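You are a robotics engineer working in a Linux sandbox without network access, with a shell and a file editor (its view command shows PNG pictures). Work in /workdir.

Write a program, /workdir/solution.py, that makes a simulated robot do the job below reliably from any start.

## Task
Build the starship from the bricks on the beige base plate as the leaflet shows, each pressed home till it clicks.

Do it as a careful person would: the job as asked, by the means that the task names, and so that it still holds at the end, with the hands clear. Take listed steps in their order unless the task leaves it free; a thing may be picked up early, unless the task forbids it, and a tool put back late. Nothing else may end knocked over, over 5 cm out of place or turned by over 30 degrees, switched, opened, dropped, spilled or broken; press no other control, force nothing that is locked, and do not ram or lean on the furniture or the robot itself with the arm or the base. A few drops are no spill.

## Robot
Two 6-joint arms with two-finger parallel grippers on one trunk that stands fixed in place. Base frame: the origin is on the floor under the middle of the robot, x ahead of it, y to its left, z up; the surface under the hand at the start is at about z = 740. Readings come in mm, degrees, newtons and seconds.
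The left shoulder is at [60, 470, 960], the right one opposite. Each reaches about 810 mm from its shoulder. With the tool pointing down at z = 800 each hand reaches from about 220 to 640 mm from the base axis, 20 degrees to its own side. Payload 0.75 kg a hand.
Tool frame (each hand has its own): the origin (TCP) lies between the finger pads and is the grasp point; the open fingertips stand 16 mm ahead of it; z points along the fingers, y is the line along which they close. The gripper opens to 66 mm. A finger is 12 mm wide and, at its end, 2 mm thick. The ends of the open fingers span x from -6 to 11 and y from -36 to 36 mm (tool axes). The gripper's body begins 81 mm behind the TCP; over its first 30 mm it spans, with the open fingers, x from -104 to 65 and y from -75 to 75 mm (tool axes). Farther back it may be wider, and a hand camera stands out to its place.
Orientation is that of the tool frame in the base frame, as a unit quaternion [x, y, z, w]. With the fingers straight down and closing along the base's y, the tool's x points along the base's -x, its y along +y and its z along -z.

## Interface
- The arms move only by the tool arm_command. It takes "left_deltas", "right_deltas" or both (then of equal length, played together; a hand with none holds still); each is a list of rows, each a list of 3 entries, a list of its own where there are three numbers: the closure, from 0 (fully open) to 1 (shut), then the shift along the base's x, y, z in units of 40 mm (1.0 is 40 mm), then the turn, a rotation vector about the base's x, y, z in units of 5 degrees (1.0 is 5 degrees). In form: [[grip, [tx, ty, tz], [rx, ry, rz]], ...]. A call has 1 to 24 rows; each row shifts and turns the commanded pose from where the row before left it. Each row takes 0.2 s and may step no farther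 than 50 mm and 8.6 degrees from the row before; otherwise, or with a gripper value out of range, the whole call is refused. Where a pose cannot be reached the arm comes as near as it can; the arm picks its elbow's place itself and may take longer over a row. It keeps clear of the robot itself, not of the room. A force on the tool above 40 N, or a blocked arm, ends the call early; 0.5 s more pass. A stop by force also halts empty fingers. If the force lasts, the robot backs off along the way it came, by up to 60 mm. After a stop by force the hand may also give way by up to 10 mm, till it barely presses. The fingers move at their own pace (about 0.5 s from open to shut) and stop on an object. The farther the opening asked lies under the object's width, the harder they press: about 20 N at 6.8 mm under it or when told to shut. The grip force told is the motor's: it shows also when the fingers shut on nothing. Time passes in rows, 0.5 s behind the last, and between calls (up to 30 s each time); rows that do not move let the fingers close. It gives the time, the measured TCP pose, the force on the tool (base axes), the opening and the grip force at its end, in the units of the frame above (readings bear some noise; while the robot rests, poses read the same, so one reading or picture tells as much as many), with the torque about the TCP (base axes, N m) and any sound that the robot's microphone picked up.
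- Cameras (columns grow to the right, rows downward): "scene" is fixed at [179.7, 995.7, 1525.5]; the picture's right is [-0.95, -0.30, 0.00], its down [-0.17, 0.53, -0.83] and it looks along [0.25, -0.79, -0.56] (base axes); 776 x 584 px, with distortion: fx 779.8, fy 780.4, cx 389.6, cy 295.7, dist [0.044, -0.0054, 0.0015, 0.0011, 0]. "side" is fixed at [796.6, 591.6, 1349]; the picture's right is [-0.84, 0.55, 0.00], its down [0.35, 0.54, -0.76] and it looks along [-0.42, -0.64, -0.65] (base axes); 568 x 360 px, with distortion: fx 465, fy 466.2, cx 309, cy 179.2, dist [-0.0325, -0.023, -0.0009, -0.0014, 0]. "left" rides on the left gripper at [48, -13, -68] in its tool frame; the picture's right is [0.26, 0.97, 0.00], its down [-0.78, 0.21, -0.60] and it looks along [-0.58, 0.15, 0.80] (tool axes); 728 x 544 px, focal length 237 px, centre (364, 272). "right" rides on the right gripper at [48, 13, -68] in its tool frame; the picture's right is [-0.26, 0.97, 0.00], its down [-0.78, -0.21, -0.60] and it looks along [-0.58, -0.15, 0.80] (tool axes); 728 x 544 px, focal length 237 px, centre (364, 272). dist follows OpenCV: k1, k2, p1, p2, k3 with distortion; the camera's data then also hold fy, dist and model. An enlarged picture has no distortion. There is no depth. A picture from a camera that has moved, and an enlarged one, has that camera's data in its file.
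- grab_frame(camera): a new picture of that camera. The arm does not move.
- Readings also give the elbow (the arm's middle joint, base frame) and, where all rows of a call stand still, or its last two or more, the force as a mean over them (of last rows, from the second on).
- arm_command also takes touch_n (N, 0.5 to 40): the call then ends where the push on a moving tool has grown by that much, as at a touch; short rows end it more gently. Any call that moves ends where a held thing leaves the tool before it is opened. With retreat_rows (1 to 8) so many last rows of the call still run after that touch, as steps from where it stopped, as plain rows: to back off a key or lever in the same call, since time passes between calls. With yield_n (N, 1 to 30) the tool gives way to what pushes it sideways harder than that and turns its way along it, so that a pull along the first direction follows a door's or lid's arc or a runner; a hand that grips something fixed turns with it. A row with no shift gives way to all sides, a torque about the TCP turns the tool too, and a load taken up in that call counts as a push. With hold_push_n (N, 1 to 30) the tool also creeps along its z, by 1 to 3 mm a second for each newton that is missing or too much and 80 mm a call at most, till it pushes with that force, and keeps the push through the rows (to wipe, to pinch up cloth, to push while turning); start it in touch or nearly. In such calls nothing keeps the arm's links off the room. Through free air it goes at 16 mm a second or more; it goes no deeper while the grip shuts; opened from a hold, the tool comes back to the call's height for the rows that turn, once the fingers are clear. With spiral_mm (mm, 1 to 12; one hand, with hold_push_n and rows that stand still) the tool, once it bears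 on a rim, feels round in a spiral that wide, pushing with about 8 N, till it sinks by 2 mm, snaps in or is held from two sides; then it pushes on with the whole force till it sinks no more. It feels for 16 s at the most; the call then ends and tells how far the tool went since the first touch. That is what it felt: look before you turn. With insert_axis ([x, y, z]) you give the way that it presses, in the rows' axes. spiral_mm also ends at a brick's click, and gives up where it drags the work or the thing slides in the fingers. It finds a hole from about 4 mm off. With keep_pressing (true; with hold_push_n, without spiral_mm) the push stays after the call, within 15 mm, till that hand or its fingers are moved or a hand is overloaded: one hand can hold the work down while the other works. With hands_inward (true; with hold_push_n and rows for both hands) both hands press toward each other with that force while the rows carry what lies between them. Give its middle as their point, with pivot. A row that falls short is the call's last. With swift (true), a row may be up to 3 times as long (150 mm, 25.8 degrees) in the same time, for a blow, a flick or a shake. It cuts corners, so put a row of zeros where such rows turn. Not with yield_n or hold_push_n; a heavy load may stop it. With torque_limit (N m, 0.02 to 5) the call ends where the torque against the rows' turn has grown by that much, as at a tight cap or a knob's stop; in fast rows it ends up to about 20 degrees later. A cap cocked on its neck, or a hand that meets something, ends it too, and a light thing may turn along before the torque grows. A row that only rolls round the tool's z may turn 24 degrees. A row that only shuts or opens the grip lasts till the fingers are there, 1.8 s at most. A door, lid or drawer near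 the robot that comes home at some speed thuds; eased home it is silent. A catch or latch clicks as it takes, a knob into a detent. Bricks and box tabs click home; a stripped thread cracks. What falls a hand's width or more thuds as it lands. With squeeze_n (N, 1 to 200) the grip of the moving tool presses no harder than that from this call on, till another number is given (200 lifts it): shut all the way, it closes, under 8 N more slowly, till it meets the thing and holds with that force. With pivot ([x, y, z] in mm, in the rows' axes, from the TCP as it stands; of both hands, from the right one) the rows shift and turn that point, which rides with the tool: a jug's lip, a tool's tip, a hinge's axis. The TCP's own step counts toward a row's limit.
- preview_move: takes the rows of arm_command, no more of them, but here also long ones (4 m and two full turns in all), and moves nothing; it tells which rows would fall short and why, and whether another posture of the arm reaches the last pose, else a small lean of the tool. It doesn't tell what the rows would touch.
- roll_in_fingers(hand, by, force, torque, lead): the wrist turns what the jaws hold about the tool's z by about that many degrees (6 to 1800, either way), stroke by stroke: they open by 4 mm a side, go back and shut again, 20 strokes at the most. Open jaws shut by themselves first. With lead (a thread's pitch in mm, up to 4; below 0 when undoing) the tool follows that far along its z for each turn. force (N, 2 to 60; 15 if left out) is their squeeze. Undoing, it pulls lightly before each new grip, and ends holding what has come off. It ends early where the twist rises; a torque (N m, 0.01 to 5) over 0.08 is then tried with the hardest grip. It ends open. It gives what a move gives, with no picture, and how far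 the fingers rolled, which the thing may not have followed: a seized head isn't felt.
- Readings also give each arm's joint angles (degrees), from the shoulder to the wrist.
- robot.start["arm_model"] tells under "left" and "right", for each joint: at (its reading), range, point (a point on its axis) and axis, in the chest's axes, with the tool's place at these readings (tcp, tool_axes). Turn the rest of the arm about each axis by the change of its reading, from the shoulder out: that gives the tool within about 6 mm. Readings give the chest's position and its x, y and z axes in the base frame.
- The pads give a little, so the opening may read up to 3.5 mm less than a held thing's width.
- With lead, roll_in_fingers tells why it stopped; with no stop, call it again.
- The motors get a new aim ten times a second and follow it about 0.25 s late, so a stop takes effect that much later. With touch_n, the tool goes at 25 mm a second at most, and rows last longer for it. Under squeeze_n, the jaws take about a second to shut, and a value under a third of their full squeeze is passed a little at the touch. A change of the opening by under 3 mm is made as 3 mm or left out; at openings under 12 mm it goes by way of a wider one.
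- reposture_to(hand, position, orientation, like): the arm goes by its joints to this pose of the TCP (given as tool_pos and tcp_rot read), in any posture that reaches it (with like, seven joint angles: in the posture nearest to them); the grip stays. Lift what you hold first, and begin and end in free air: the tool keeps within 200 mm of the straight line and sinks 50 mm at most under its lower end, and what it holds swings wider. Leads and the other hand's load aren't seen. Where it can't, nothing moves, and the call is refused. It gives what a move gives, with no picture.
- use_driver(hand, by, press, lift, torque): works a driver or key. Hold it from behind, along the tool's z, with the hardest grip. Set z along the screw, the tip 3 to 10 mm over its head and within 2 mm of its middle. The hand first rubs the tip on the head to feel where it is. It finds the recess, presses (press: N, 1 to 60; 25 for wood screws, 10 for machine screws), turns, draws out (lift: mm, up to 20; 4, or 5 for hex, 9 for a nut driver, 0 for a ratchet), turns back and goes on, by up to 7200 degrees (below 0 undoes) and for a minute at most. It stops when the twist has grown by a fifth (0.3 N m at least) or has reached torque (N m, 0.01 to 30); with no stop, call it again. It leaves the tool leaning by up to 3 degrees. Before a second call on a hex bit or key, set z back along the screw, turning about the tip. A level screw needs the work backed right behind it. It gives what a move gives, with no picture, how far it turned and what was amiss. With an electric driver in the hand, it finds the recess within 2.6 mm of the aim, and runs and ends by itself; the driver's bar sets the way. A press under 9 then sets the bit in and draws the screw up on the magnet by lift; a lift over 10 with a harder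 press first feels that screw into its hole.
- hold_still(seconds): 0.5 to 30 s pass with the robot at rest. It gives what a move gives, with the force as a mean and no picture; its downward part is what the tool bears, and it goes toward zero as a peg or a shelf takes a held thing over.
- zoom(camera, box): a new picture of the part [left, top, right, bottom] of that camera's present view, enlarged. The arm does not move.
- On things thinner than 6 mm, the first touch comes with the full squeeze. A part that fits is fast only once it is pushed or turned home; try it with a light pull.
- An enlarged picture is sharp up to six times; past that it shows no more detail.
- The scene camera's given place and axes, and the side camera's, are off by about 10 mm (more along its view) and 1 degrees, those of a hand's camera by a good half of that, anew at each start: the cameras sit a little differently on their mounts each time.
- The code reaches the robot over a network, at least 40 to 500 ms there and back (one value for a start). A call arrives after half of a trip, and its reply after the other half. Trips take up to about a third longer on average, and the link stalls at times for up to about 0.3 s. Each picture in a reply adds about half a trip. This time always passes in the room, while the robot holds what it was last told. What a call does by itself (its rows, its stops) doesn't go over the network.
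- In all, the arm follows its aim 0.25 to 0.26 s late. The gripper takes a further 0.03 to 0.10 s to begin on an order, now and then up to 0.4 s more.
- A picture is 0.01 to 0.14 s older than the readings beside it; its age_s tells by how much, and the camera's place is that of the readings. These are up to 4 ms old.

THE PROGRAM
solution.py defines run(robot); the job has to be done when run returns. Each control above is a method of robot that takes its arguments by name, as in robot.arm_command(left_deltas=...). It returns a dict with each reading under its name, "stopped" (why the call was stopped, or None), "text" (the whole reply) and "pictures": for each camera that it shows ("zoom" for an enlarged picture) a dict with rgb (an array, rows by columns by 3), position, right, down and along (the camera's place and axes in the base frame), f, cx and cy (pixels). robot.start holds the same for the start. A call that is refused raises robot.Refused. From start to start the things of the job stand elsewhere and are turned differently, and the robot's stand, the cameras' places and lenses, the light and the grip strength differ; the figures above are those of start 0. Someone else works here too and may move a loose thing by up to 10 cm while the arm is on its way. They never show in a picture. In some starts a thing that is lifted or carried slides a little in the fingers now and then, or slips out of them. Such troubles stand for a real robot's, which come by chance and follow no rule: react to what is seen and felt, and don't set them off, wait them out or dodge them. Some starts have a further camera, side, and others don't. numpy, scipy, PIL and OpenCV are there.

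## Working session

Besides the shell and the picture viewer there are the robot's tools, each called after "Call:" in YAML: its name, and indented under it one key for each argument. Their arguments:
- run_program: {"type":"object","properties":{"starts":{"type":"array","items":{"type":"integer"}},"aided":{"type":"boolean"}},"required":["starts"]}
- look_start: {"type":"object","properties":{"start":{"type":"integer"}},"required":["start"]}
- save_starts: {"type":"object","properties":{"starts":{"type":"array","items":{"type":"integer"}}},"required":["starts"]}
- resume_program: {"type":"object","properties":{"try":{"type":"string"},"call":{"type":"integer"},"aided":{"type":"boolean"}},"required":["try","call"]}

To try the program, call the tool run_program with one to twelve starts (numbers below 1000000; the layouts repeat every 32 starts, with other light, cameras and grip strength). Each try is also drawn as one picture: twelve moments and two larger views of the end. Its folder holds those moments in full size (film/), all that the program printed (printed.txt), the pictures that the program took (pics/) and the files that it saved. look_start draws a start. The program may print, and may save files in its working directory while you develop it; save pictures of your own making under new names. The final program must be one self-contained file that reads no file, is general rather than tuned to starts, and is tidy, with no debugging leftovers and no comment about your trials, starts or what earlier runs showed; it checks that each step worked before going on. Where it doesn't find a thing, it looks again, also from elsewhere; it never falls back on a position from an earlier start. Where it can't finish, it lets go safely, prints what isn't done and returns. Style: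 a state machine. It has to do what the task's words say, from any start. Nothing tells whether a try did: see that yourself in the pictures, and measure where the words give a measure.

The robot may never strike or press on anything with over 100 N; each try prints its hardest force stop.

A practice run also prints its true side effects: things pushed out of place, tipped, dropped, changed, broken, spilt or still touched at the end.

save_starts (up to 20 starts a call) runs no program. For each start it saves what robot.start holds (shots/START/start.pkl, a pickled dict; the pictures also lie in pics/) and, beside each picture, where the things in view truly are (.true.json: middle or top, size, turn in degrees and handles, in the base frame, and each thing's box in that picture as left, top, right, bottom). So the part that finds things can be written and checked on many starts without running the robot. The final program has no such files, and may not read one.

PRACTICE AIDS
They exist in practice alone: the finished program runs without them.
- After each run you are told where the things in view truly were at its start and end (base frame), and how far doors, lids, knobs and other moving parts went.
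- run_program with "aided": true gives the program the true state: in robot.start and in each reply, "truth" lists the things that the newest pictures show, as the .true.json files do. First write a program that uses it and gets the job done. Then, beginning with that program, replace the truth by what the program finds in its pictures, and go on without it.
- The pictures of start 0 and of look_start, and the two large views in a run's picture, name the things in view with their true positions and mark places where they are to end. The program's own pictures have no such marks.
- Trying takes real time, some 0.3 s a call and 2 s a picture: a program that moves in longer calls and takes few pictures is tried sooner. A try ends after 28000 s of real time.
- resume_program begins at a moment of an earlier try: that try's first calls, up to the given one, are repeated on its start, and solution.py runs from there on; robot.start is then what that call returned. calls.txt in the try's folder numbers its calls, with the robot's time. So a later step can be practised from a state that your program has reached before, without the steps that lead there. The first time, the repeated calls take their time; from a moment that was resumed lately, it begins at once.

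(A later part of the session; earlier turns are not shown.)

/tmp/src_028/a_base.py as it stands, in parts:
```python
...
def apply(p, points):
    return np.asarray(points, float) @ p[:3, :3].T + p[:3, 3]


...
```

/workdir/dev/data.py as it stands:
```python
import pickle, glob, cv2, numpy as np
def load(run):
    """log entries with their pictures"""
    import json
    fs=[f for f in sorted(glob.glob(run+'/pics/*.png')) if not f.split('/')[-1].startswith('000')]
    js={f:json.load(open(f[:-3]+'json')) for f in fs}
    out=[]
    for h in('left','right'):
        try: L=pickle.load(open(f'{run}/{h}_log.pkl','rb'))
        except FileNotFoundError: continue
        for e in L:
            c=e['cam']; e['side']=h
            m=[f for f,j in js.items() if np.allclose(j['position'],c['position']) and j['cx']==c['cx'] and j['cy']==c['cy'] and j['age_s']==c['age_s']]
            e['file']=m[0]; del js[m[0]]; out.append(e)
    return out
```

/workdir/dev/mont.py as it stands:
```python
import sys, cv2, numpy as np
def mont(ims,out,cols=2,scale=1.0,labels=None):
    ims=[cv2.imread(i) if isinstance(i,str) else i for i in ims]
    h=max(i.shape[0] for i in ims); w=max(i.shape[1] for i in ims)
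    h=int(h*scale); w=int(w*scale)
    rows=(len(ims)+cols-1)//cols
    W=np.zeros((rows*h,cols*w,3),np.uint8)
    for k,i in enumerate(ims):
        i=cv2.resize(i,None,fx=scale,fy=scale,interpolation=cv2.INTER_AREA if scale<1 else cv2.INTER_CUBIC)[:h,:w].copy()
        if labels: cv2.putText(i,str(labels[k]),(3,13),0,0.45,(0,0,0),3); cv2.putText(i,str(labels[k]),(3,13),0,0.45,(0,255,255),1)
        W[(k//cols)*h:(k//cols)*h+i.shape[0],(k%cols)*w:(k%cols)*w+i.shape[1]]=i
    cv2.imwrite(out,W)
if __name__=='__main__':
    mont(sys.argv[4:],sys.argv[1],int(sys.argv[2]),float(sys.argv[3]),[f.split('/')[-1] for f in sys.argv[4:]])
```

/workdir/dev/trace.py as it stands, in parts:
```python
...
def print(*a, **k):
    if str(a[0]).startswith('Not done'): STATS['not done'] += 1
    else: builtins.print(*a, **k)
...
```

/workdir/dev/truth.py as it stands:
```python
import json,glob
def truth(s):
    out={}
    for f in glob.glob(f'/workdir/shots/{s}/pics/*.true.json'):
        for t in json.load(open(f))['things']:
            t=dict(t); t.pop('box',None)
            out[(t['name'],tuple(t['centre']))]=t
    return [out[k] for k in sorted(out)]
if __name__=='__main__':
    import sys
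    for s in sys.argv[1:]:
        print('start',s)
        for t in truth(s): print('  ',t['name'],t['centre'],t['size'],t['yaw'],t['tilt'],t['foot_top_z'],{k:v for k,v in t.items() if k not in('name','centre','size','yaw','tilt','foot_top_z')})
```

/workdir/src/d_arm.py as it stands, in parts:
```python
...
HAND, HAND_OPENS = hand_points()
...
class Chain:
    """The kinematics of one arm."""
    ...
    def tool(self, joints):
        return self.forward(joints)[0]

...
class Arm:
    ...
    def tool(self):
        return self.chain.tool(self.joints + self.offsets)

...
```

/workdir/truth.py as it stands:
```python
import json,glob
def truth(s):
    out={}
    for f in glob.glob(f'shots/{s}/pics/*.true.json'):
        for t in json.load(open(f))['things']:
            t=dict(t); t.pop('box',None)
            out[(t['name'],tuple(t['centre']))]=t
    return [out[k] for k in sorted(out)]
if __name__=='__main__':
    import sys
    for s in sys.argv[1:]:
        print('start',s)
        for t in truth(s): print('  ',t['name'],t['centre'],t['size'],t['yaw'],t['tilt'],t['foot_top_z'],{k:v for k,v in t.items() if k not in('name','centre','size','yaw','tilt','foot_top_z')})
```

```bash
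cd /workdir; cat dev/trace.py; cat dev/snap.py; grep -n "out of reach" runs/030_start*/calls.txt runs/030_start*/log.txt | cut -c1-260 | head -40
```

```text
# ---- development only: logging ----
import pickle, time, traceback
np.set_printoptions(precision=1, suppress=True, linewidth=220)
LOG = open('log.txt', 'w'); PICS = []; T0 = time.time(); CALLS = [0]; TAG = ['']; B = [None]; STATS = Counter()
STOP_AFTER = 99; SNAPS = {}; RESUME = None
def log(*a):
    print('[%d]' % CALLS[0], *a, file=LOG); LOG.flush()
def wrap_(cls, name):
    def deco(f):
        inner = getattr(cls, name)
        def g(self, *a, **k): return f(inner, self, *a, **k)
        g.__name__ = name; setattr(cls, name, g)
    return deco
def bname(b): return '%s %s' % (b.colour, b.shape.name)
def tilt_of(T): return np.degrees(np.arctan2(-T[2, 0], -T[2, 2]))
def scene_state():
    b = B[0]; s = b.scene
    return dict(plate=s.plate, built=[LEAFLET.index(p) for p in s.built], bricks=[(k.colour, k.shape.name, k.pose) for k in s.bricks], held=b.held, cell=b.cell, loaded=b.arm.loaded,
                brick=b.plan and (b.plan.brick.colour, b.plan.brick.shape.name, b.plan.brick.pose))
@wrap_(Arm, 'zoom')
def _(inner, self, box):
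    p = inner(self, box)
    PICS.append(dict(n=CALLS[0], side=self.side, focal=p.focal, centre=p.centre, camera=p.camera, tool=self.tool, opening=self.opening,
                     joints=self.joints.copy(), offsets=self.offsets.copy(), mount=self.mount.copy(), tag=TAG[0], before=scene_state()))
    return p
@wrap_(Arm, 'note')
def _(inner, self, reply):
    if reply is not self.robot.start: CALLS[0] += 1
    inner(self, reply)
    if reply.get('heard'): log('     HEARD', reply['heard'])
    if reply.get('stopped'): log('     STOPPED', reply['stopped'][:110]); STATS['stop'] += 1
    extra = {k: v for k, v in reply.items() if not k.startswith(('left', 'right', 'chest', 'text', 'time', 'truth', 'pictures', 'arm_model', 'heard', 'stop')) and v}
    if extra: log('     reply', str(extra)[:300])
    for line in reply.get('text', '').split('\n'):
        key = ''.join(c for c in line[:40] if c.isalpha())
        if key not in SEEN or 'short' in line or 'reach' in line: SEEN.add(key); log('     text', line[:200])
SEEN = set()
@wrap_(Arm, 'travel')
def _(inner, self, target, *a):
    r = inner(self, target, *a); m = self.miss(target, TIPS)
    if np.linalg.norm(m[:3]) > 6 or np.linalg.norm(m[3:]) > 3: log('     travel miss', m, 'joints', self.joints.round())
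    return r
@wrap_(Arm, 'settle')
def _(inner, self, target, point, *a, **k):
    n = CALLS[0]; r = inner(self, target, point, *a, **k); log('   settle', r, CALLS[0] - n, self.miss(target, point)); return r
@wrap_(Arm, 'push')
def _(inner, self, force, *a, **k):
    r = inner(self, force, *a, **k); log('   push', force, 'F', self.reading('force')); return r
@wrap_(Arm, 'slide')
def _(inner, self, point, shift):
    j, P = self.joints, apply(self.tool, point); r = inner(self, point, shift); b = B[0]; C = (b.scene.plate @ b.cell)[:3, :3] * np.r_[b.corner, 1]
    log('      slide meant', (shift @ C)[:2], 'got', (apply(self.tool, point) - P) @ C, 'joints', np.int32(100 * (self.joints - j))); return r
MOVES = []
@wrap_(Arm, 'follow')
def _(inner, self, path, **kw):
    start, st = self.joints.copy(), self.slack.state.copy(); r = inner(self, path, **kw)
    MOVES.append(dict(n=CALLS[0], side=self.side, start=start, path=np.array(path), aim=self.aim.copy(), end=self.joints.copy(), kw=kw, ok=r, slack=st, tag=TAG[0], F=self.reading('force'), loaded=self.loaded)); return r
@wrap_(Planner, 'low_corners')
def _(inner, self, arm, held, part, cell):
    r = inner(self, arm, held, part, cell); T = self.scene.plate @ cell @ inverse(held)
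    log('   corners', [tuple(map(int, c)) for c in r], 'tilt %d heading %d bearing %d' % (tilt_of(T), heading_of(-T[:3, 0]), arm.chain.bearing(T[:3, 3])), 'J', arm.joints_for(T).round(), 'away', (self.scene.away_from_neighbour(part) @ cell[:3, :2]).round()); return r
@wrap_(Arm, 'calibrate_camera')
def _(inner, self):
    r = inner(self); log('   camera', r, difference(self.mount, self.told_mount)); return r
@wrap_(Scene, 'identify')
def _(inner, self, picture, spot, reach, known=None, leaning=()):
    t = time.process_time(); r = inner(self, picture, spot, reach, known, leaning); m = next(m for m in PICS[::-1] if m['camera'] is picture.camera and m['centre'][0] == picture.centre[0] and m['focal'] == picture.focal)
    m.update(spot=spot, reach=reach, found=r and (r.colour, r.shape.name, r.pose))
    log('   id', m['n'], spot.round(), 'none' if r is None else '%s %.2f %s down %s' % (bname(r), r.share, r.pose[:3, 3] - spot, -r.pose[2, :3]), '%.1fs' % (time.process_time() - t))
    return r
@wrap_(Builder, 'track')
def _(inner, self, picture, guess):
    old = self.scene.plate; r = inner(self, picture, guess); f = rate_pose(picture, self.scene.parts(), self.scene.plate)
    d = difference(self.scene.plate @ self.cell, old @ self.cell); d[:3] = d[:3] @ ((old @ self.cell)[:3, :3] * np.r_[self.corner, 1])
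    PICS[-1].update(plate=self.scene.plate); TRACK[0] = 'pl %.2f %.2f %s' % (f.share, f.outline, d[[0, 1, 2, 5]]) + (' LOST' * (not r))
    return r
TRACK = ['']
@wrap_(Builder, 'measure_hold')
def _(inner, self, guesses=(), blockers=()):
    old = self.held; r = inner(self, guesses, blockers); PICS[-1].update(fit=self.arm.tool @ self.held); d = difference(self.held, old)
    if guesses or not r or np.abs(d).max() > 0: log('   hold', r, '%.2f' % self.plan.brick.share, d, 'y %.2f' % self.held[1, 3], 'w', self.arm.opening, self.arm.reading('grip_force'))
    return r
@wrap_(Seat, '__init__')
def _(inner, s, place, where, eye):
    inner(s, place, where, eye); b = B[0]; PICS[-1].update(fit=where); o = s.offset(pivot_of(b.plan.brick.shape, b.corner)) * np.r_[b.corner, 1]
    log('   %-8s out [%.2f %.2f] h %.2f' % (TAG[0], *o), 'rot', turn_of(s.pose[:3, :3]), 'mid h %.2f mis %.2f' % (s.height, s.misfit(1.0)) if s.tilt < 6 else '', 'b %.2f' % b.plan.brick.share, TRACK[0], 'Fz', b.arm.reading('force')[2])
@wrap_(Builder, 'pry')
def _(inner, self):
    if self.on_studs: log('   PRY'); inner(self); log('   pried F', self.arm.reading('force'), 'w', self.arm.opening)
@wrap_(Builder, 'plate_rose')
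def _(inner, self, h):
    r = inner(self, h); log('   plate_rose', r); return r
@wrap_(Arm, 'wiggle')
def _(inner, self, *a):
    r = inner(self, *a); log('   wiggle F', self.reading('force')); return r
@wrap_(Arm, 'move_fingers')
def _(inner, self, opening, **k):
    r = inner(self, opening, **k)
    if k.get('squeeze_n', 200) < 200: log('   DRAG', self.opening, self.reading('grip_force'), difference(B[0].home, B[0].scene.plate))
    return r
@wrap_(Planner, 'tampings')
def _(inner, self, arm, part, cell, others):
    r = inner(self, arm, part, cell, others); k = B[0].tries['tamp']
    if k < len(r): log('   tamping %d/%d' % (k + 1, len(r)), 'at', apply(inverse(cell) @ r[k][0], r[k][1]), 'tilt %d' % tilt_of(r[k][0]), 'turn', arm.miss(self.scene.plate @ r[k][0], r[k][1])[3:])
    return r
@wrap_(Builder, 'find_plate')
def _(inner, self):
    old = self.scene.plate; r = inner(self); log('   find_plate', r is not None, difference(self.scene.plate, old)); return r
@wrap_(Planner, 'setting_down')
def _(inner, self, arm, *a):
    r = inner(self, arm, *a); log('   setting_down %.1f' % r[0], r[1][:3, 3].round(), 'tilt %d heading %d' % (tilt_of(r[1]), heading_of(-r[1][:3, 0]))); return r
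def traced(name):
    @wrap_(Builder, name)
    def _(inner, self):
        B[0] = self; TAG[0] = name; STATS[name] += 1; p = self.plan; info = ''; SNAPS.setdefault(CALLS[0], (name, freeze(self)))
        if name in ('inspect', 'grasp'):
            T = p.brick.pose @ p.askew
            info = '%s for %s at %s: %s cost %.1f%s tilt %d heading %d twist %d opening %d' % (bname(p.brick), p.part and p.part.step, p.brick.pose[:3, 3].round(), p.arm.side, p.cost, '!' * int(p.cramped), tilt_of(T), heading_of(-T[:3, 0]), np.linalg.norm(difference(p.held, p.askew)[3:]), p.opening)
            if name == 'grasp': info += ' corr %s' % self.correction
        if name == 'approach': info = 'cost %.1f' % self.planner.placing(self.arm, inverse(self.held)[None], p.part)[0][0]
        if name == 'choose':
            info = 'built %d, loose %d' % (len(self.scene.built), len(self.scene.bricks))
            if self.home is not None: info += ' drift %s' % difference(self.scene.plate, self.home)[[0, 1, 5]]
            if len(self.scene.built) >= STOP_AFTER: return self.finish
        if name == 'survey': info = '%s %s' % (self.arms[0].offsets, self.arms[1].offsets)
        if name == 'accept': info = str(dict(self.sounds))
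        if name not in ('hook', 'level', 'press', 'verify', 'weigh'): log(name.upper(), 't=%d' % self.arm.reply['time'], info)
        r = inner(self)
        if name == 'lay_out':
            log('   home', difference(self.home, self.scene.plate), 'cost %.1f' % self.planner.plate_cost(self.home), 'missing', [bname(p) for p in LEAFLET if sum(same_kind(p, b) for b in self.scene.bricks) < sum(same_kind(p, q) for q in LEAFLET)])
            s = self.scene; pickle.dump((s.board, s.rim, s.clutter, s.ground, s.board_corners), open('scene.pkl', 'wb'))
        return r
for name_ in 'calibrate_cameras calibrate_arms survey identify lay_out lost search choose inspect grasp missed weigh set_down dropped approach regrip land hook level press release verify tamp accept finish'.split(): traced(name_)
import builtins
def print(*a, **k):
    if str(a[0]).startswith('Not done'): STATS['not done'] += 1
    else: builtins.print(*a, **k)
def run(robot):
    if RESUME:
        name, data, big = pickle.loads(zlib.decompress(base64.b64decode(RESUME))); b = thaw(data, big, robot); CALLS[0] = RESUME_CALL
        first = getattr(b, FIRST or name); log('resumed; joints off by', np.array(b.arm.reading('joint angles'))[Chain.MOVING] - b.arm.joints, list(robot.start))
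        def once(): del b.calibrate_cameras; return first()
        b.calibrate_cameras = once
    else: b = Builder(robot)
    B[0] = b
    try: b.run()
    except Exception: log(traceback.format_exc()); print('CRASH', traceback.format_exc()[-300:])
    finally:
        pickle.dump((SNAPS, zlib.compress(pickle.dumps({n: getattr(b.scene, n) for n in BIG}))), open('snaps.pkl', 'wb')); pickle.dump(PICS, open('pics.pkl', 'wb')); pickle.dump(MOVES, open('moves.pkl', 'wb'))
        line = 'built %d t=%d real=%d ' % (len(b.scene.built), b.arm.reply['time'], time.time() - T0) + ' '.join('%s=%d' % (k, STATS[k]) for k in 'grasp missed set_down dropped lost search regrip land hook level press tamp stop'.split())
        log(line); print(line)


# ---- development only: snapshots of the state, for resuming ----
import io, zlib, base64, pickle
BIG = ('ground', 'board', 'rim', 'clutter')
def freeze(b):
    special = {id(b.arm.robot): ('robot',), id(PLATE): ('plate',), **{id(s): ('shape', n) for n, s in SHAPES.items()}, **{id(p): ('part', k) for k, p in enumerate(LEAFLET)},
               **{id(getattr(b.scene, n)): ('big', n) for n in BIG if getattr(b.scene, n) is not None}, **{id(a.lens.rgb): ('rgb', a.lens.rgb.shape) for a in b.arms},
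               **{id(a.lens.free): ('free', a.lens.free.shape) for a in b.arms}, **{id(a.reply): ('reply',) for a in b.arms}}
    class P(pickle.Pickler):
        def persistent_id(self, o):
            if isinstance(o, type) and globals().get(o.__name__) is o and o is not Counter: return ('cls', o.__name__)
            return special.get(id(o))
    f = io.BytesIO(); P(f, 4).dump(b); return f.getvalue()
def thaw(data, big, robot):
    class U(pickle.Unpickler):
        def persistent_load(self, p):
            k = p[0]
            return (robot if k == 'robot' else PLATE if k == 'plate' else SHAPES[p[1]] if k == 'shape' else LEAFLET[p[1]] if k == 'part' else big[p[1]] if k == 'big' else
                    np.zeros(p[1], np.uint8) if k == 'rgb' else np.ones(p[1], np.uint8) if k == 'free' else dict(robot.start, stopped=None) if k == 'reply' else globals()[p[1]])
    return U(io.BytesIO(data)).load()
runs/030_start33/log.txt:65:[103]      text left hand out of reach, approached as far as the arm can: row 6 (row 6: the arm would meet the robot's body; short by 21.0 mm and 1.0 degrees)
runs/030_start33/log.txt:79:[122]      text left hand out of reach, approached as far as the arm can: row 2 (row 2: the arm would meet the robot's body; short by 5.0 mm and 0.0 degrees)
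runs/030_start33/log.txt:80:[124]      text left hand out of reach, approached as far as the arm can: row 3 (row 3: the arm would meet the robot's body; short by 4.0 mm and 0.0 degrees)
runs/030_start33/log.txt:81:[126]      text left hand out of reach, approached as far as the arm can: row 1 (row 1: the arm would meet the robot's body; short by 8.0 mm and 3.0 degrees)
runs/030_start47/log.txt:100:[198]      text right hand out of reach, approached as far as the arm can: row 10 (row 10: the arm would meet the robot's body; short by 21.0 mm and 1.0 degrees)
runs/030_start47/log.txt:104:[200]      text right hand out of reach, approached as far as the arm can: row 2 (row 2: the arm would meet the robot's body; short by 11.0 mm and 1.0 degrees)
runs/030_start47/log.txt:105:[202]      text right hand out of reach, approached as far as the arm can: row 7 (row 7: the arm would meet the robot's body; short by 4.0 mm and 0.0 degrees)
runs/030_start47/log.txt:106:[204]      text right hand out of reach, approached as far as the arm can: row 10 (row 10: the arm would meet the robot's body; short by 5.0 mm and 0.0 degrees)
runs/030_start47/log.txt:118:[221]      text right hand out of reach, approached as far as the arm can: row 1 (row 1: joint 5 at its end (1 is at the shoulder); short by 13.0 mm and 1.0 degrees)
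runs/030_start47/log.txt:123:[223]      text right hand out of reach, approached as far as the arm can: row 1 (row 1: the arm is stretched; short by 46.0 mm and 6.0 degrees)
runs/030_start47/log.txt:127:[226]      text right hand out of reach, approached as far as the arm can: row 4 (row 4: joint 5 at its end (1 is at the shoulder); short by 9.0 mm and 3.0 degrees)
runs/030_start47/log.txt:128:[229]      text right hand out of reach, approached as far as the arm can: row 4 (row 4: joint 5 at its end (1 is at the shoulder); short by 19.0 mm and 7.0 degrees)
runs/030_start47/log.txt:138:[248]      text right hand out of reach, approached as far as the arm can: row 2 (row 2: joint 6 at its end (1 is at the shoulder); short by 23.0 mm and 9.0 degrees)
runs/030_start47/log.txt:141:[251]      text right hand out of reach, approached as far as the arm can: row 3 (row 3: joint 6 at its end (1 is at the shoulder); short by 5.0 mm and 4.0 degrees)
runs/030_start47/log.txt:146:[253]      text right hand out of reach, approached as far as the arm can: row 1 (row 1: joint 6 at its end (1 is at the shoulder); short by 9.0 mm and 7.0 degrees)
runs/030_start47/log.txt:154:[266]      text right hand out of reach, approached as far as the arm can: row 1 (row 1: the arm would meet the robot's body; short by 5.0 mm and 5.0 degrees)
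runs/030_start47/log.txt:155:[268]      text right hand out of reach, approached as far as the arm can: row 1 (row 1: the arm would meet the robot's body; short by 4.0 mm and 7.0 degrees)
runs/030_start47/log.txt:167:[281]      text right hand out of reach, approached as far as the arm can: row 7 (row 7: joint 6 at its end (1 is at the shoulder); short by 8.0 mm and 7.0 degrees)
runs/030_start47/log.txt:174:[287]      text right hand out of reach, approached as far as the arm can: row 5 (row 5: joint 6 at its end (1 is at the shoulder); short by 1.0 mm and 3.0 degrees)
runs/030_start47/log.txt:179:[290]      text right hand out of reach, approached as far as the arm can: row 9 (row 9: joint 6 at its end (1 is at the shoulder); short by 7.0 mm and 4.0 degrees)
runs/030_start47/log.txt:183:[293]      text right hand out of reach, approached as far as the arm can: row 16 (row 16: joint 6 at its end (1 is at the shoulder); short by 5.0 mm and 5.0 degrees)
runs/030_start47/log.txt:184:[296]      text right hand out of reach, approached as far as the arm can: row 16 (row 16: joint 6 at its end (1 is at the shoulder); short by 10.0 mm and 8.0 degrees)
runs/030_start47/log.txt:185:[300]      text right hand out of reach, approached as far as the arm can: row 17 (row 17: joint 6 at its end (1 is at the shoulder); short by 3.0 mm and 3.0 degrees)
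runs/030_start47/log.txt:188:[311]      text right hand out of reach, approached as far as the arm can: row 10 (row 10: joint 6 at its end (1 is at the shoulder); short by 6.0 mm and 5.0 degrees)
runs/030_start47/log.txt:192:[314]      text right hand out of reach, approached as far as the arm can: row 1 (row 1: joint 6 at its end (1 is at the shoulder); short by 6.0 mm and 7.0 degrees)
runs/030_start47/log.txt:197:[319]      text right hand out of reach, approached as far as the arm can: row 7 (row 7: joint 6 at its end (1 is at the shoulder); short by 15.0 mm and 8.0 degrees)
runs/030_start47/log.txt:210:[334]      text right hand out of reach, approached as far as the arm can: row 16 (row 16: the arm would meet the robot's body; short by 27.0 mm and 1.0 degrees)
runs/030_start47/log.txt:214:[338]      text right hand out of reach, approached as far as the arm can: row 7 (row 7: the arm would meet the robot's body; short by 11.0 mm and 0.0 degrees)
runs/030_start47/log.txt:215:[340]      text right hand out of reach, approached as far as the arm can: row 11 (row 11: the arm would meet the robot's body; short by 6.0 mm and 1.0 degrees)
runs/030_start47/log.txt:216:[346]      text right hand out of reach, approached as far as the arm can: row 1 (row 1: the arm would meet the robot's body; short by 4.0 mm and 4.0 degrees)
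runs/030_start47/log.txt:219:[349]      text right hand out of reach, approached as far as the arm can: row 2 (row 2: joint 2 at its end (1 is at the shoulder); short by 17.0 mm and 2.0 degrees)
runs/030_start47/log.txt:223:[351]      text right hand out of reach, approached as far as the arm can: row 1 (row 1: joint 2 at its end (1 is at the shoulder); short by 14.0 mm and 6.0 degrees)
runs/030_start47/log.txt:232:[372]      text right hand out of reach, approached as far as the arm can: row 8 (row 8: joint 2, 5 at its end (1 is at the shoulder); short by 2.0 mm and 7.0 degrees)
runs/030_start47/log.txt:259:[428]      text right hand out of reach, approached as far as the arm can: row 1 (row 1: joint 5 at its end (1 is at the shoulder); short by 2.0 mm and 5.0 degrees)
runs/030_start47/log.txt:262:[432]      text right hand out of reach, approached as far as the arm can: row 1 (row 1: joint 5 at its end (1 is at the shoulder); short by 40.0 mm and 7.0 degrees)
runs/030_start54/log.txt:61:[98]      text right hand out of reach, approached as far as the arm can: row 3 (row 3: the arm would meet the robot's body; short by 5.0 mm and 0.0 degrees)
runs/030_start54/log.txt:62:[100]      text right hand out of reach, approached as far as the arm can: row 2 (row 2: the arm would meet the robot's body; short by 4.0 mm and 0.0 degrees)
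runs/030_start54/log.txt:162:[270]      text right hand out of reach, approached as far as the arm can: row 6 (row 6: joint 2 at its end (1 is at the shoulder); short by 4.0 mm and 1.0 degrees)
runs/030_start54/log.txt:310:[503]      text right hand out of reach, approached as far as the arm can: row 3 (row 3: joint 2 at its end (1 is at the shoulder); short by 1.0 mm and 5.0 degrees)
```

```bash
cd /workdir/dev; cat > body4.py <<'E'
from env import *
start=pickle.load(open(sorted(glob.glob('/workdir/shots/*/start.pkl'))[0],'rb'))
ch={s:Chain(start,s) for s in ('left','right')}
def gap(B):
    P=apply(B,[[5,26,-68],[5,-26,-68]]); return (np.hypot((P[:,0]-209).clip(0),(P[:,2]-892).clip(0))-16).min()
for run,n in (('030_start33',103),('030_start47',198),('030_start54',98)):
    M=pickle.load(open(f'/workdir/runs/{run}/moves.pkl','rb')); P=pickle.load(open(f'/workdir/runs/{run}/pics.pkl','rb'))
    print(run, 'offsets',[p['offsets'] for p in P if p['n']>n][0])
    for m in M:
        if n-4<=m['n']<=n+1:
            c=ch[m['side']]; print(' call',m['n'],m['tag'],m['side'])
            for j in m['path']:
                T=c.tool(j+m['slack'][:,0]); print('     ',T[:3,3].round(),T[:3,2],'wr',apply(T,c.wrist).round(),'gap',gap(T).round(), j.round())
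E
python3 body4.py; sed -n 55,66p ../runs/030_start33/log.txt | cut -c1-200;  sed -n 92,101p ../runs/030_start47/log.txt | cut -c1-200; sed -n 52,62p ../runs/030_start54/log.txt | cut -c1-200
```

```text
030_start33 offsets [-0.18  0.35 -0.51  0.19  0.78 -1.2 ]
 call 100 identify left
      [303. 399. 989.] [ 0.05 -0.01 -1.  ] wr [ 294.  401. 1188.] gap 169.0 [ 16. -19. 125.  -0.  73.  17.]
      [303. 399. 989.] [ 0.05 -0.01 -1.  ] wr [ 294.  401. 1188.] gap 169.0 [ 16. -19. 125.  -0.  73.  17.]
      [327. 380. 973.] [ 0.08 -0.02 -1.  ] wr [ 312.  385. 1172.] gap 167.0 [ 19. -14. 123.  -0.  67.  15.]
      [349. 360. 956.] [ 0.1  -0.04 -0.99] wr [ 329.  367. 1155.] gap 165.0 [ 21.  -8. 122.  -0.  62.  12.]
      [370. 338. 939.] [ 0.12 -0.05 -0.99] wr [ 345.  349. 1137.] gap 166.0 [ 23.  -3. 120.  -0.  57.  10.]
      [388. 315. 923.] [ 0.15 -0.07 -0.99] wr [ 358.  329. 1120.] gap 168.0 [ 25.   2. 117.   0.  53.   7.]
      [403. 291. 906.] [ 0.17 -0.09 -0.98] wr [ 369.  309. 1102.] gap 170.0 [ 27.   7. 115.   0.  49.   4.]
      [416. 266. 890.] [ 0.19 -0.11 -0.98] wr [ 378.  288. 1084.] gap 173.0 [ 30.  11. 112.   0.  45.   2.]
      [427. 241. 873.] [ 0.21 -0.13 -0.97] wr [ 385.  268. 1066.] gap 175.0 [ 32.  16. 110.   0.  42.  -1.]
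      [427. 241. 873.] [ 0.21 -0.13 -0.97] wr [ 385.  268. 1066.] gap 175.0 [ 32.  16. 110.   0.  42.  -1.]
      [427. 241. 873.] [ 0.21 -0.13 -0.97] wr [ 385.  268. 1066.] gap 175.0 [ 32.  16. 110.   0.  42.  -1.]
 call 103 inspect left
      [425. 242. 877.] [ 0.21 -0.14 -0.97] wr [ 383.  269. 1070.] gap 174.0 [ 32.  15. 110.   0.  42.  -1.]
      [425. 242. 877.] [ 0.21 -0.14 -0.97] wr [ 383.  269. 1070.] gap 174.0 [ 32.  15. 110.   0.  42.  -1.]
      [422. 232. 871.] [ 0.23 -0.1  -0.97] wr [ 375.  252. 1065.] gap 164.0 [ 35.  16. 110.  -4.  41.  -7.]
      [418. 221. 866.] [ 0.26 -0.07 -0.96] wr [ 366.  235. 1058.] gap 155.0 [ 37.  17. 110.  -9.  41. -13.]
      [414. 209. 860.] [ 0.29 -0.05 -0.96] wr [ 356.  219. 1051.] gap 147.0 [ 40.  18. 110. -14.  40. -19.]
      [410. 197. 855.] [ 0.32 -0.03 -0.95] wr [ 345.  203. 1044.] gap 139.0 [ 43.  20. 109. -18.  39. -25.]
      [405. 183. 849.] [ 0.36 -0.03 -0.93] wr [ 333.  188. 1035.] gap 132.0 [ 46.  21. 109. -23.  38. -31.]
      [399. 169. 843.] [ 0.39 -0.03 -0.92] wr [ 320.  174. 1027.] gap 125.0 [ 49.  22. 109. -28.  37. -37.]
      [392. 153. 837.] [ 0.43 -0.04 -0.9 ] wr [ 306.  161. 1018.] gap 119.0 [ 51.  23. 109. -32.  35. -43.]
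      [383. 137. 832.] [ 0.46 -0.05 -0.89] wr [ 292.  148. 1009.] gap 113.0 [ 54.  25. 109. -37.  34. -49.]
      [373. 121. 826.] [ 0.48 -0.08 -0.87] wr [ 276.  136. 1000.] gap 106.0 [ 57.  26. 109. -42.  33. -54.]
      [362. 104. 821.] [ 0.51 -0.1  -0.85] wr [260. 125. 992.] gap 99.0 [ 60.  27. 109. -47.  32. -60.]
      [349.  87. 821.] [ 0.53 -0.14 -0.84] wr [244. 114. 988.] gap 90.0 [ 63.  28. 109. -51.  32. -67.]
      [334.  70. 821.] [ 0.54 -0.18 -0.82] wr [226. 105. 985.] gap 74.0 [ 65.  28. 109. -54.  31. -75.]
      [318.  53. 821.] [ 0.55 -0.22 -0.81] wr [209.  97. 982.] gap 51.0 [ 68.  29. 109. -58.  30. -82.]
      [318.  53. 821.] [ 0.55 -0.22 -0.81] wr [209.  97. 982.] gap 51.0 [ 68.  29. 109. -58.  30. -82.]
      [318.  53. 803.] [ 0.55 -0.22 -0.81] wr [209.  97. 964.] gap 51.0 [ 68.  31. 109. -61.  29. -78.]
030_start47 offsets [ 1.37  0.35 -0.16 -2.8  -1.05  2.65]
 call 195 inspect left
      [458.  49. 827.] [ 0.1  -0.19 -0.98] wr [ 438.   88. 1022.] gap 204.0 [45. 47. 65.  4. 58. -1.]
      [458.  49. 827.] [ 0.1  -0.19 -0.98] wr [ 438.   88. 1022.] gap 204.0 [45. 47. 65.  4. 58. -1.]
      [463.  80. 837.] [ 0.1  -0.18 -0.98] wr [ 443.  116. 1032.] gap 211.0 [43. 43. 71.  4. 57.  0.]
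      [464. 112. 851.] [ 0.1  -0.17 -0.98] wr [ 444.  145. 1047.] gap 214.0 [40. 38. 77.  4. 57.  2.]
      [461. 144. 864.] [ 0.09 -0.15 -0.98] wr [ 442.  175. 1061.] gap 215.0 [38. 33. 82.  4. 57.  3.]
      [455. 177. 878.] [ 0.09 -0.14 -0.99] wr [ 437.  205. 1075.] gap 213.0 [35. 28. 88.  4. 57.  4.]
      [445. 209. 891.] [ 0.08 -0.13 -0.99] wr [ 428.  235. 1089.] gap 209.0 [33. 23. 94.  4. 57.  5.]
      [431. 240. 905.] [ 0.08 -0.12 -0.99] wr [ 416.  264. 1103.] gap 203.0 [ 30.  17. 100.   4.  57.   6.]
      [415. 270. 918.] [ 0.07 -0.11 -0.99] wr [ 401.  292. 1116.] gap 195.0 [ 28.  12. 105.   4.  59.   7.]
      [396. 299. 932.] [ 0.06 -0.1  -0.99] wr [ 384.  320. 1130.] gap 187.0 [ 25.   6. 110.   4.  60.   9.]
      [374. 326. 945.] [ 0.05 -0.1  -0.99] wr [ 364.  345. 1144.] gap 179.0 [ 22.  -0. 115.   4.  62.  10.]
      [350. 350. 958.] [ 0.04 -0.09 -0.99] wr [ 342.  368. 1157.] gap 172.0 [ 20.  -6. 119.   4.  65.  11.]
      [325. 372. 972.] [ 0.03 -0.09 -1.  ] wr [ 318.  390. 1171.] gap 166.0 [ 17. -13. 123.   4.  68.  12.]
      [298. 392. 985.] [ 0.02 -0.08 -1.  ] wr [ 294.  409. 1184.] gap 163.0 [ 15. -19. 126.   4.  73.  13.]
      [298. 392. 985.] [ 0.02 -0.08 -1.  ] wr [ 294.  409. 1184.] gap 163.0 [ 15. -19. 126.   4.  73.  13.]
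      [298. 392. 985.] [ 0.02 -0.08 -1.  ] wr [ 294.  409. 1184.] gap 163.0 [ 15. -19. 126.   4.  73.  13.]
 call 198 inspect right
      [ 295. -400.  991.] [-0.    0.05 -1.  ] wr [ 295. -410. 1190.] gap 168.0 [ 14. -19. 125.   3.  75.  13.]
      [ 295. -400.  991.] [-0.    0.05 -1.  ] wr [ 295. -410. 1190.] gap 168.0 [ 14. -19. 125.   3.  75.  13.]
      [ 312. -387.  978.] [ 0.01  0.   -1.  ] wr [ 310. -388. 1178.] gap 164.0 [ 18. -15. 123.  -0.  72.   7.]
      [ 328. -371.  965.] [ 0.03 -0.04 -1.  ] wr [ 323. -363. 1165.] gap 158.0 [ 22. -10. 121.  -3.  70.   1.]
      [ 343. -353.  953.] [ 0.05 -0.08 -1.  ] wr [ 333. -336. 1152.] gap 153.0 [ 26.  -5. 119.  -6.  67.  -4.]
      [ 356. -332.  940.] [ 0.08 -0.12 -0.99] wr [ 340. -307. 1138.] gap 148.0 [ 30.  -1. 117.  -9.  65. -10.]
      [ 367. -308.  928.] [ 0.12 -0.15 -0.98] wr [ 344. -277. 1124.] gap 144.0 [ 34.   4. 114. -12.  63. -16.]
      [ 376. -282.  915.] [ 0.16 -0.18 -0.97] wr [ 345. -246. 1109.] gap 140.0 [ 38.   8. 111. -16.  62. -21.]
      [ 383. -254.  902.] [ 0.2  -0.19 -0.96] wr [ 342. -215. 1094.] gap 135.0 [ 42.  13. 108. -19.  60. -27.]
      [ 386. -224.  890.] [ 0.25 -0.2  -0.95] wr [ 336. -183. 1079.] gap 130.0 [ 46.  17. 105. -22.  59. -33.]
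      [ 386. -193.  877.] [ 0.3  -0.21 -0.93] wr [ 326. -152. 1063.] gap 124.0 [ 50.  21. 102. -25.  58. -39.]
      [ 382. -162.  864.] [ 0.35 -0.2  -0.92] wr [ 313. -122. 1047.] gap 116.0 [ 54.  25.  99. -28.  58. -45.]
      [ 374. -129.  852.] [ 0.39 -0.18 -0.9 ] wr [ 296.  -93. 1032.] gap 107.0 [ 58.  29.  96. -31.  57. -51.]
      [363. -97. 839.] [ 0.44 -0.16 -0.88] wr [ 275.  -66. 1016.] gap 95.0 [ 62.  33.  93. -34.  56. -58.]
      [348. -66. 826.] [ 0.48 -0.13 -0.87] wr [252. -41. 999.] gap 82.0 [ 66.  37.  89. -36.  56. -64.]
      [329. -36. 819.] [ 0.52 -0.09 -0.85] wr [225. -18. 989.] gap 66.0 [ 70.  39.  86. -39.  56. -72.]
      [305.  -7. 819.] [ 0.55 -0.04 -0.84] wr [196.   1. 986.] gap 46.0 [ 74.  41.  84. -40.  56. -80.]
      [305.  -7. 819.] [ 0.55 -0.04 -0.84] wr [196.   1. 986.] gap 46.0 [ 74.  41.  84. -40.  56. -80.]
      [306.  -7. 801.] [ 0.55 -0.04 -0.83] wr [196.   1. 968.] gap 46.0 [ 74.  43.  84. -41.  54. -78.]
030_start54 offsets [-0.15 -0.04  0.18  1.03  0.6  -1.02]
 call 94 inspect right
      [ 306. -402.  989.] [ 0.05 -0.01 -1.  ] wr [ 296. -401. 1188.] gap 171.0 [ 16. -19. 125.  -1.  73.  17.]
      [ 306. -402.  989.] [ 0.05 -0.01 -1.  ] wr [ 296. -401. 1188.] gap 171.0 [ 16. -19. 125.  -1.  73.  17.]
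      [ 315. -394.  980.] [ 0.07 -0.03 -1.  ] wr [ 301. -389. 1179.] gap 164.0 [ 19. -16. 125.  -3.  70.  11.]
      [ 324. -386.  970.] [ 0.09 -0.04 -0.99] wr [ 305. -377. 1169.] gap 156.0 [ 21. -14. 125.  -5.  67.   4.]
      [ 332. -376.  960.] [ 0.11 -0.06 -0.99] wr [ 309. -364. 1159.] gap 149.0 [ 23. -12. 125.  -6.  65.  -2.]
      [ 339. -366.  951.] [ 0.14 -0.07 -0.99] wr [ 312. -352. 1148.] gap 142.0 [ 25. -10. 124.  -8.  62.  -9.]
      [ 345. -355.  941.] [ 0.16 -0.08 -0.98] wr [ 314. -339. 1138.] gap 136.0 [ 27.  -7. 124. -10.  59. -15.]
      [ 351. -343.  931.] [ 0.18 -0.09 -0.98] wr [ 315. -325. 1127.] gap 130.0 [ 30.  -5. 124. -12.  57. -21.]
      [ 355. -331.  922.] [ 0.21 -0.09 -0.97] wr [ 315. -312. 1116.] gap 124.0 [ 32.  -3. 124. -13.  54. -28.]
      [ 359. -317.  912.] [ 0.23 -0.09 -0.97] wr [ 314. -299. 1105.] gap 119.0 [ 34.  -1. 124. -15.  52. -34.]
      [ 362. -303.  902.] [ 0.25 -0.09 -0.96] wr [ 312. -286. 1095.] gap 114.0 [ 36.   1. 124. -17.  49. -40.]
      [ 363. -289.  892.] [ 0.27 -0.08 -0.96] wr [ 309. -273. 1084.] gap 110.0 [ 38.   4. 123. -19.  47. -47.]
      [ 364. -274.  882.] [ 0.29 -0.07 -0.95] wr [ 305. -260. 1073.] gap 107.0 [ 41.   6. 123. -21.  44. -53.]
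      [ 363. -258.  873.] [ 0.31 -0.06 -0.95] wr [ 301. -247. 1062.] gap 103.0 [ 43.   8. 123. -22.  42. -59.]
      [ 360. -243.  863.] [ 0.33 -0.04 -0.94] wr [ 295. -235. 1051.] gap 101.0 [ 45.  10. 122. -24.  40. -66.]
      [ 357. -227.  853.] [ 0.34 -0.02 -0.94] wr [ 289. -223. 1040.] gap 98.0 [ 47.  12. 122. -26.  37. -72.]
      [ 352. -211.  843.] [ 0.35  0.   -0.94] wr [ 281. -211. 1030.] gap 95.0 [ 49.  14. 122. -28.  35. -79.]
      [ 345. -195.  833.] [ 0.36  0.03 -0.93] wr [ 273. -201. 1019.] gap 92.0 [ 52.  16. 122. -29.  33. -85.]
      [ 337. -179.  823.] [ 0.36  0.05 -0.93] wr [ 264. -190. 1009.] gap 88.0 [ 54.  18. 121. -31.  31. -92.]
      [ 327. -164.  821.] [ 0.36  0.08 -0.93] wr [ 255. -181. 1007.] gap 81.0 [  56.   18.  121.  -31.   30. -100.]
      [ 316. -150.  821.] [ 0.36  0.11 -0.93] wr [ 244. -172. 1006.] gap 66.0 [  58.   19.  120.  -31.   29. -109.]
      [ 316. -150.  821.] [ 0.36  0.11 -0.93] wr [ 244. -172. 1006.] gap 66.0 [  58.   19.  120.  -31.   29. -109.]
      [ 316. -150.  803.] [ 0.36  0.11 -0.93] wr [ 245. -172.  989.] gap 66.0 [  58.   21.  121.  -34.   26. -106.]
 call 96 grasp right
      [ 313. -151.  796.] [ 0.35  0.11 -0.93] wr [ 242. -172.  982.] gap 63.0 [  58.   22.  121.  -35.   26. -103.]
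 call 98 grasp right
      [ 312. -150.  791.] [ 0.36  0.11 -0.93] wr [ 241. -171.  976.] gap 62.0 [  59.   23.  121.  -36.   25. -102.]
      [ 312. -150.  786.] [ 0.36  0.11 -0.93] wr [ 241. -172.  971.] gap 62.0 [  58.   24.  121.  -37.   24. -101.]
      [ 312. -150.  781.] [ 0.35  0.11 -0.93] wr [ 241. -172.  966.] gap 61.0 [  58.   25.  121.  -38.   24. -100.]
[90]    id 90 [295. 145. 746.] dark grey 2x4 0.76 [-1.7  0.8  1. ] down [ 0. -0. -1.] 1.1s
[91]    id 91 [327.  61. 746.] white 2x2 slope 0.76 [ 0.7 -3.7  2.4] down [-1.  0.  0.] 1.5s
[93]    id 93 [424. 148. 754.] dark grey 2x4 0.82 [-1.   2.  -0.6] down [ 0.  0. -1.] 1.0s
[97]    id 97 [ 425. -162.  754.] grey 2x6 0.80 [ -1.5 -12.2  -0.6] down [-0. -0. -1.] 1.1s
[98]      travel miss [-3.3 -0.9 -5.  -0.2  1.3 -0.3] joints [ 14. -20. 125.   7.  75.  12.]
[101]    id 101 [431. 225. 754.] red 2x2 slope 0.90 [-1.5 -1.6  0.9] down [ 0. -0. -1.] 1.5s
[101] LAY_OUT t=201 
[101]    home [0. 0. 0. 0. 0. 0.] cost 3.4 missing []
[101] ODD [('white 2x2 slope', array([-1., -0., -0.]), 0)]
[101] INSPECT t=201 white 2x2 slope for None at [328.  57. 748.]: left cost 16.6 tilt -34 heading 161 twist 0 opening 24
[103]      text left hand out of reach, approached as far as the arm can: row 6 (row 6: the arm would meet the robot's body; short by 21.0 mm and 1.0 degrees)
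[103]      travel miss [ -2.8   1.7 -20.6   1.3  -0.   -1.2] joints [ 68.  29. 108. -58.  30. -80.]
[176] GRASP t=378 grey 2x6 for None at [335.  56. 752.]: left cost 8.2 tilt -9 heading -133 twist 0 opening 24 corr [ 0.1 -0.5 -1.3]
[185]    settle True 3 [-0.2 -0.6 -0.4  0.2 -1.4 -0. ]
[188]    hold True 0.86 [-1.   0.1  0.2 -1.1  1.1  0.1] y 0.06 w 14.7 27.0
[188] SET_DOWN t=393 
[188]    setting_down 8.7 [454.  52. 771.] tilt 10 heading -45
[194]    id 194 [454.  52. 754.] grey 2x6 0.80 [-1.1  0.7  0.8] down [-0.  0. -1.] 1.0s
[194] ODD [('white 2x4', array([0., 0., 1.]), 0)]
[194] INSPECT t=406 white 2x4 for None at [306.  -1. 746.]: right cost 30.9 tilt -35 heading 178 twist 0 opening 40
[198]      text right hand out of reach, approached as far as the arm can: row 10 (row 10: the arm would meet the robot's body; short by 21.0 mm and 1.0 degrees)
[198]      travel miss [-16.7   8.3 -23.7  -0.8   0.4   2.6] joints [ 72.  41.  84. -41.  56. -79.]
[88]    id 88 [444. 241. 746.] red 2x4 0.88 [ 9.4  4.4 -2.8] down [-0. -0. -1.] 1.2s
[89]    id 89 [337. 176. 754.] none 1.2s
[91]    id 91 [299. 182. 746.] red 2x2 slope 0.89 [ 1.9 -2.7 -3.5] down [ 0.  0. -1.] 1.3s
[91] LAY_OUT t=177 
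[91]    home [0. 0. 0. 0. 0. 0.] cost 3.0 missing []
[91] ODD [('white 2x4', array([-0.,  1.,  0.]), 0)]
[91] INSPECT t=177 white 2x4 for None at [ 317. -158.  748.]: right cost 18.3 tilt -20 heading -167 twist 0 opening 40
[95]    id 95 [ 317. -158.  748.] white 2x4 0.80 [-2.3 -1.3 -1.7] down [-0.  1. -0.] 1.3s
[95] GRASP t=191 white 2x4 for None at [ 315. -160.  748.]: right cost 18.2 tilt -19 heading -167 twist 0 opening 40 corr [-0.2  0.1 -1.7]
[98]      text right hand out of reach, approached as far as the arm can: row 3 (row 3: the arm would meet the robot's body; short by 5.0 mm and 0.0 degrees)
[100]      text right hand out of reach, approached as far as the arm can: row 2 (row 2: the arm would meet the robot's body; short by 4.0 mm and 0.0 degrees)
```

```bash
cd /workdir/dev; cat > body2.py <<'E'
from env import *
rows=pickle.load(open('/tmp/body_rows.pkl','rb'))
rows=[r for r in rows if not (abs(r[1][1,3])>300 and r[1][2,3]>=849)]
Bs=np.array([r[1] for r in rows]); hit=np.array([r[3] for r in rows])>0
H=HAND+33*HAND_OPENS[:,None]*Y
P=np.einsum('nij,kj->nki',Bs[:,:3,:3],H)+Bs[:,None,:3,3]
groups={'finger':HAND_OPENS!=0,'body':(HAND_OPENS==0)&(HAND[:,2]==-81),'camera':(HAND_OPENS==0)&(HAND[:,2]==-55),'spur':HAND[:,0]==-135}
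def gap(v,P):
    dx,dz=P[...,0]-v[0],P[...,2]-v[1]
    return np.hypot(dx.clip(0),dz.clip(0))+np.minimum(np.maximum(dx,dz),0)-v[2]
for names in (['finger'],['finger','camera'],['finger','body'],['finger','camera','body'],list(groups)):
    m=np.any([groups[n] for n in names],0)
    def res(v):
        g=gap(v,P[:,m]).min(1); return np.where(hit,g,np.minimum(g,0))
    r=min((least_squares(res,[x,z,10],loss='soft_l1',f_scale=3) for x in (150,180) for z in (800,830,860)),key=lambda r:r.cost)
    e=res(r.x); print(names,r.x,'rms',e[hit].std().round(2),'pct',np.percentile(e[hit],[0,2,50,98,100]),'free min',e[~hit].min())
E
python3 body2.py
```

```text
['finger'] [201.09 850.74 -18.88] rms 10.78 pct [-11.28  -7.67   0.36  39.14  75.94] free min 0.0
['finger', 'camera'] [10096.18 10746.59 -9915.79] rms 6.54 pct [-22.13 -12.62   0.19  13.55  57.99] free min 0.0
['finger', 'body'] [208.83 862.27 -31.69] rms 8.54 pct [-31.33 -24.8    0.44   8.25  40.81] free min 0.0
['finger', 'camera', 'body'] [ 293.89  947.61 -117.84] rms 8.38 pct [-30.24 -23.71   0.37   7.04  41.9 ] free min 0.0
['finger', 'body', 'camera', 'spur'] [ 293.89  947.61 -117.84] rms 8.38 pct [-30.24 -23.71   0.37   7.04  41.9 ] free min 0.0
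```

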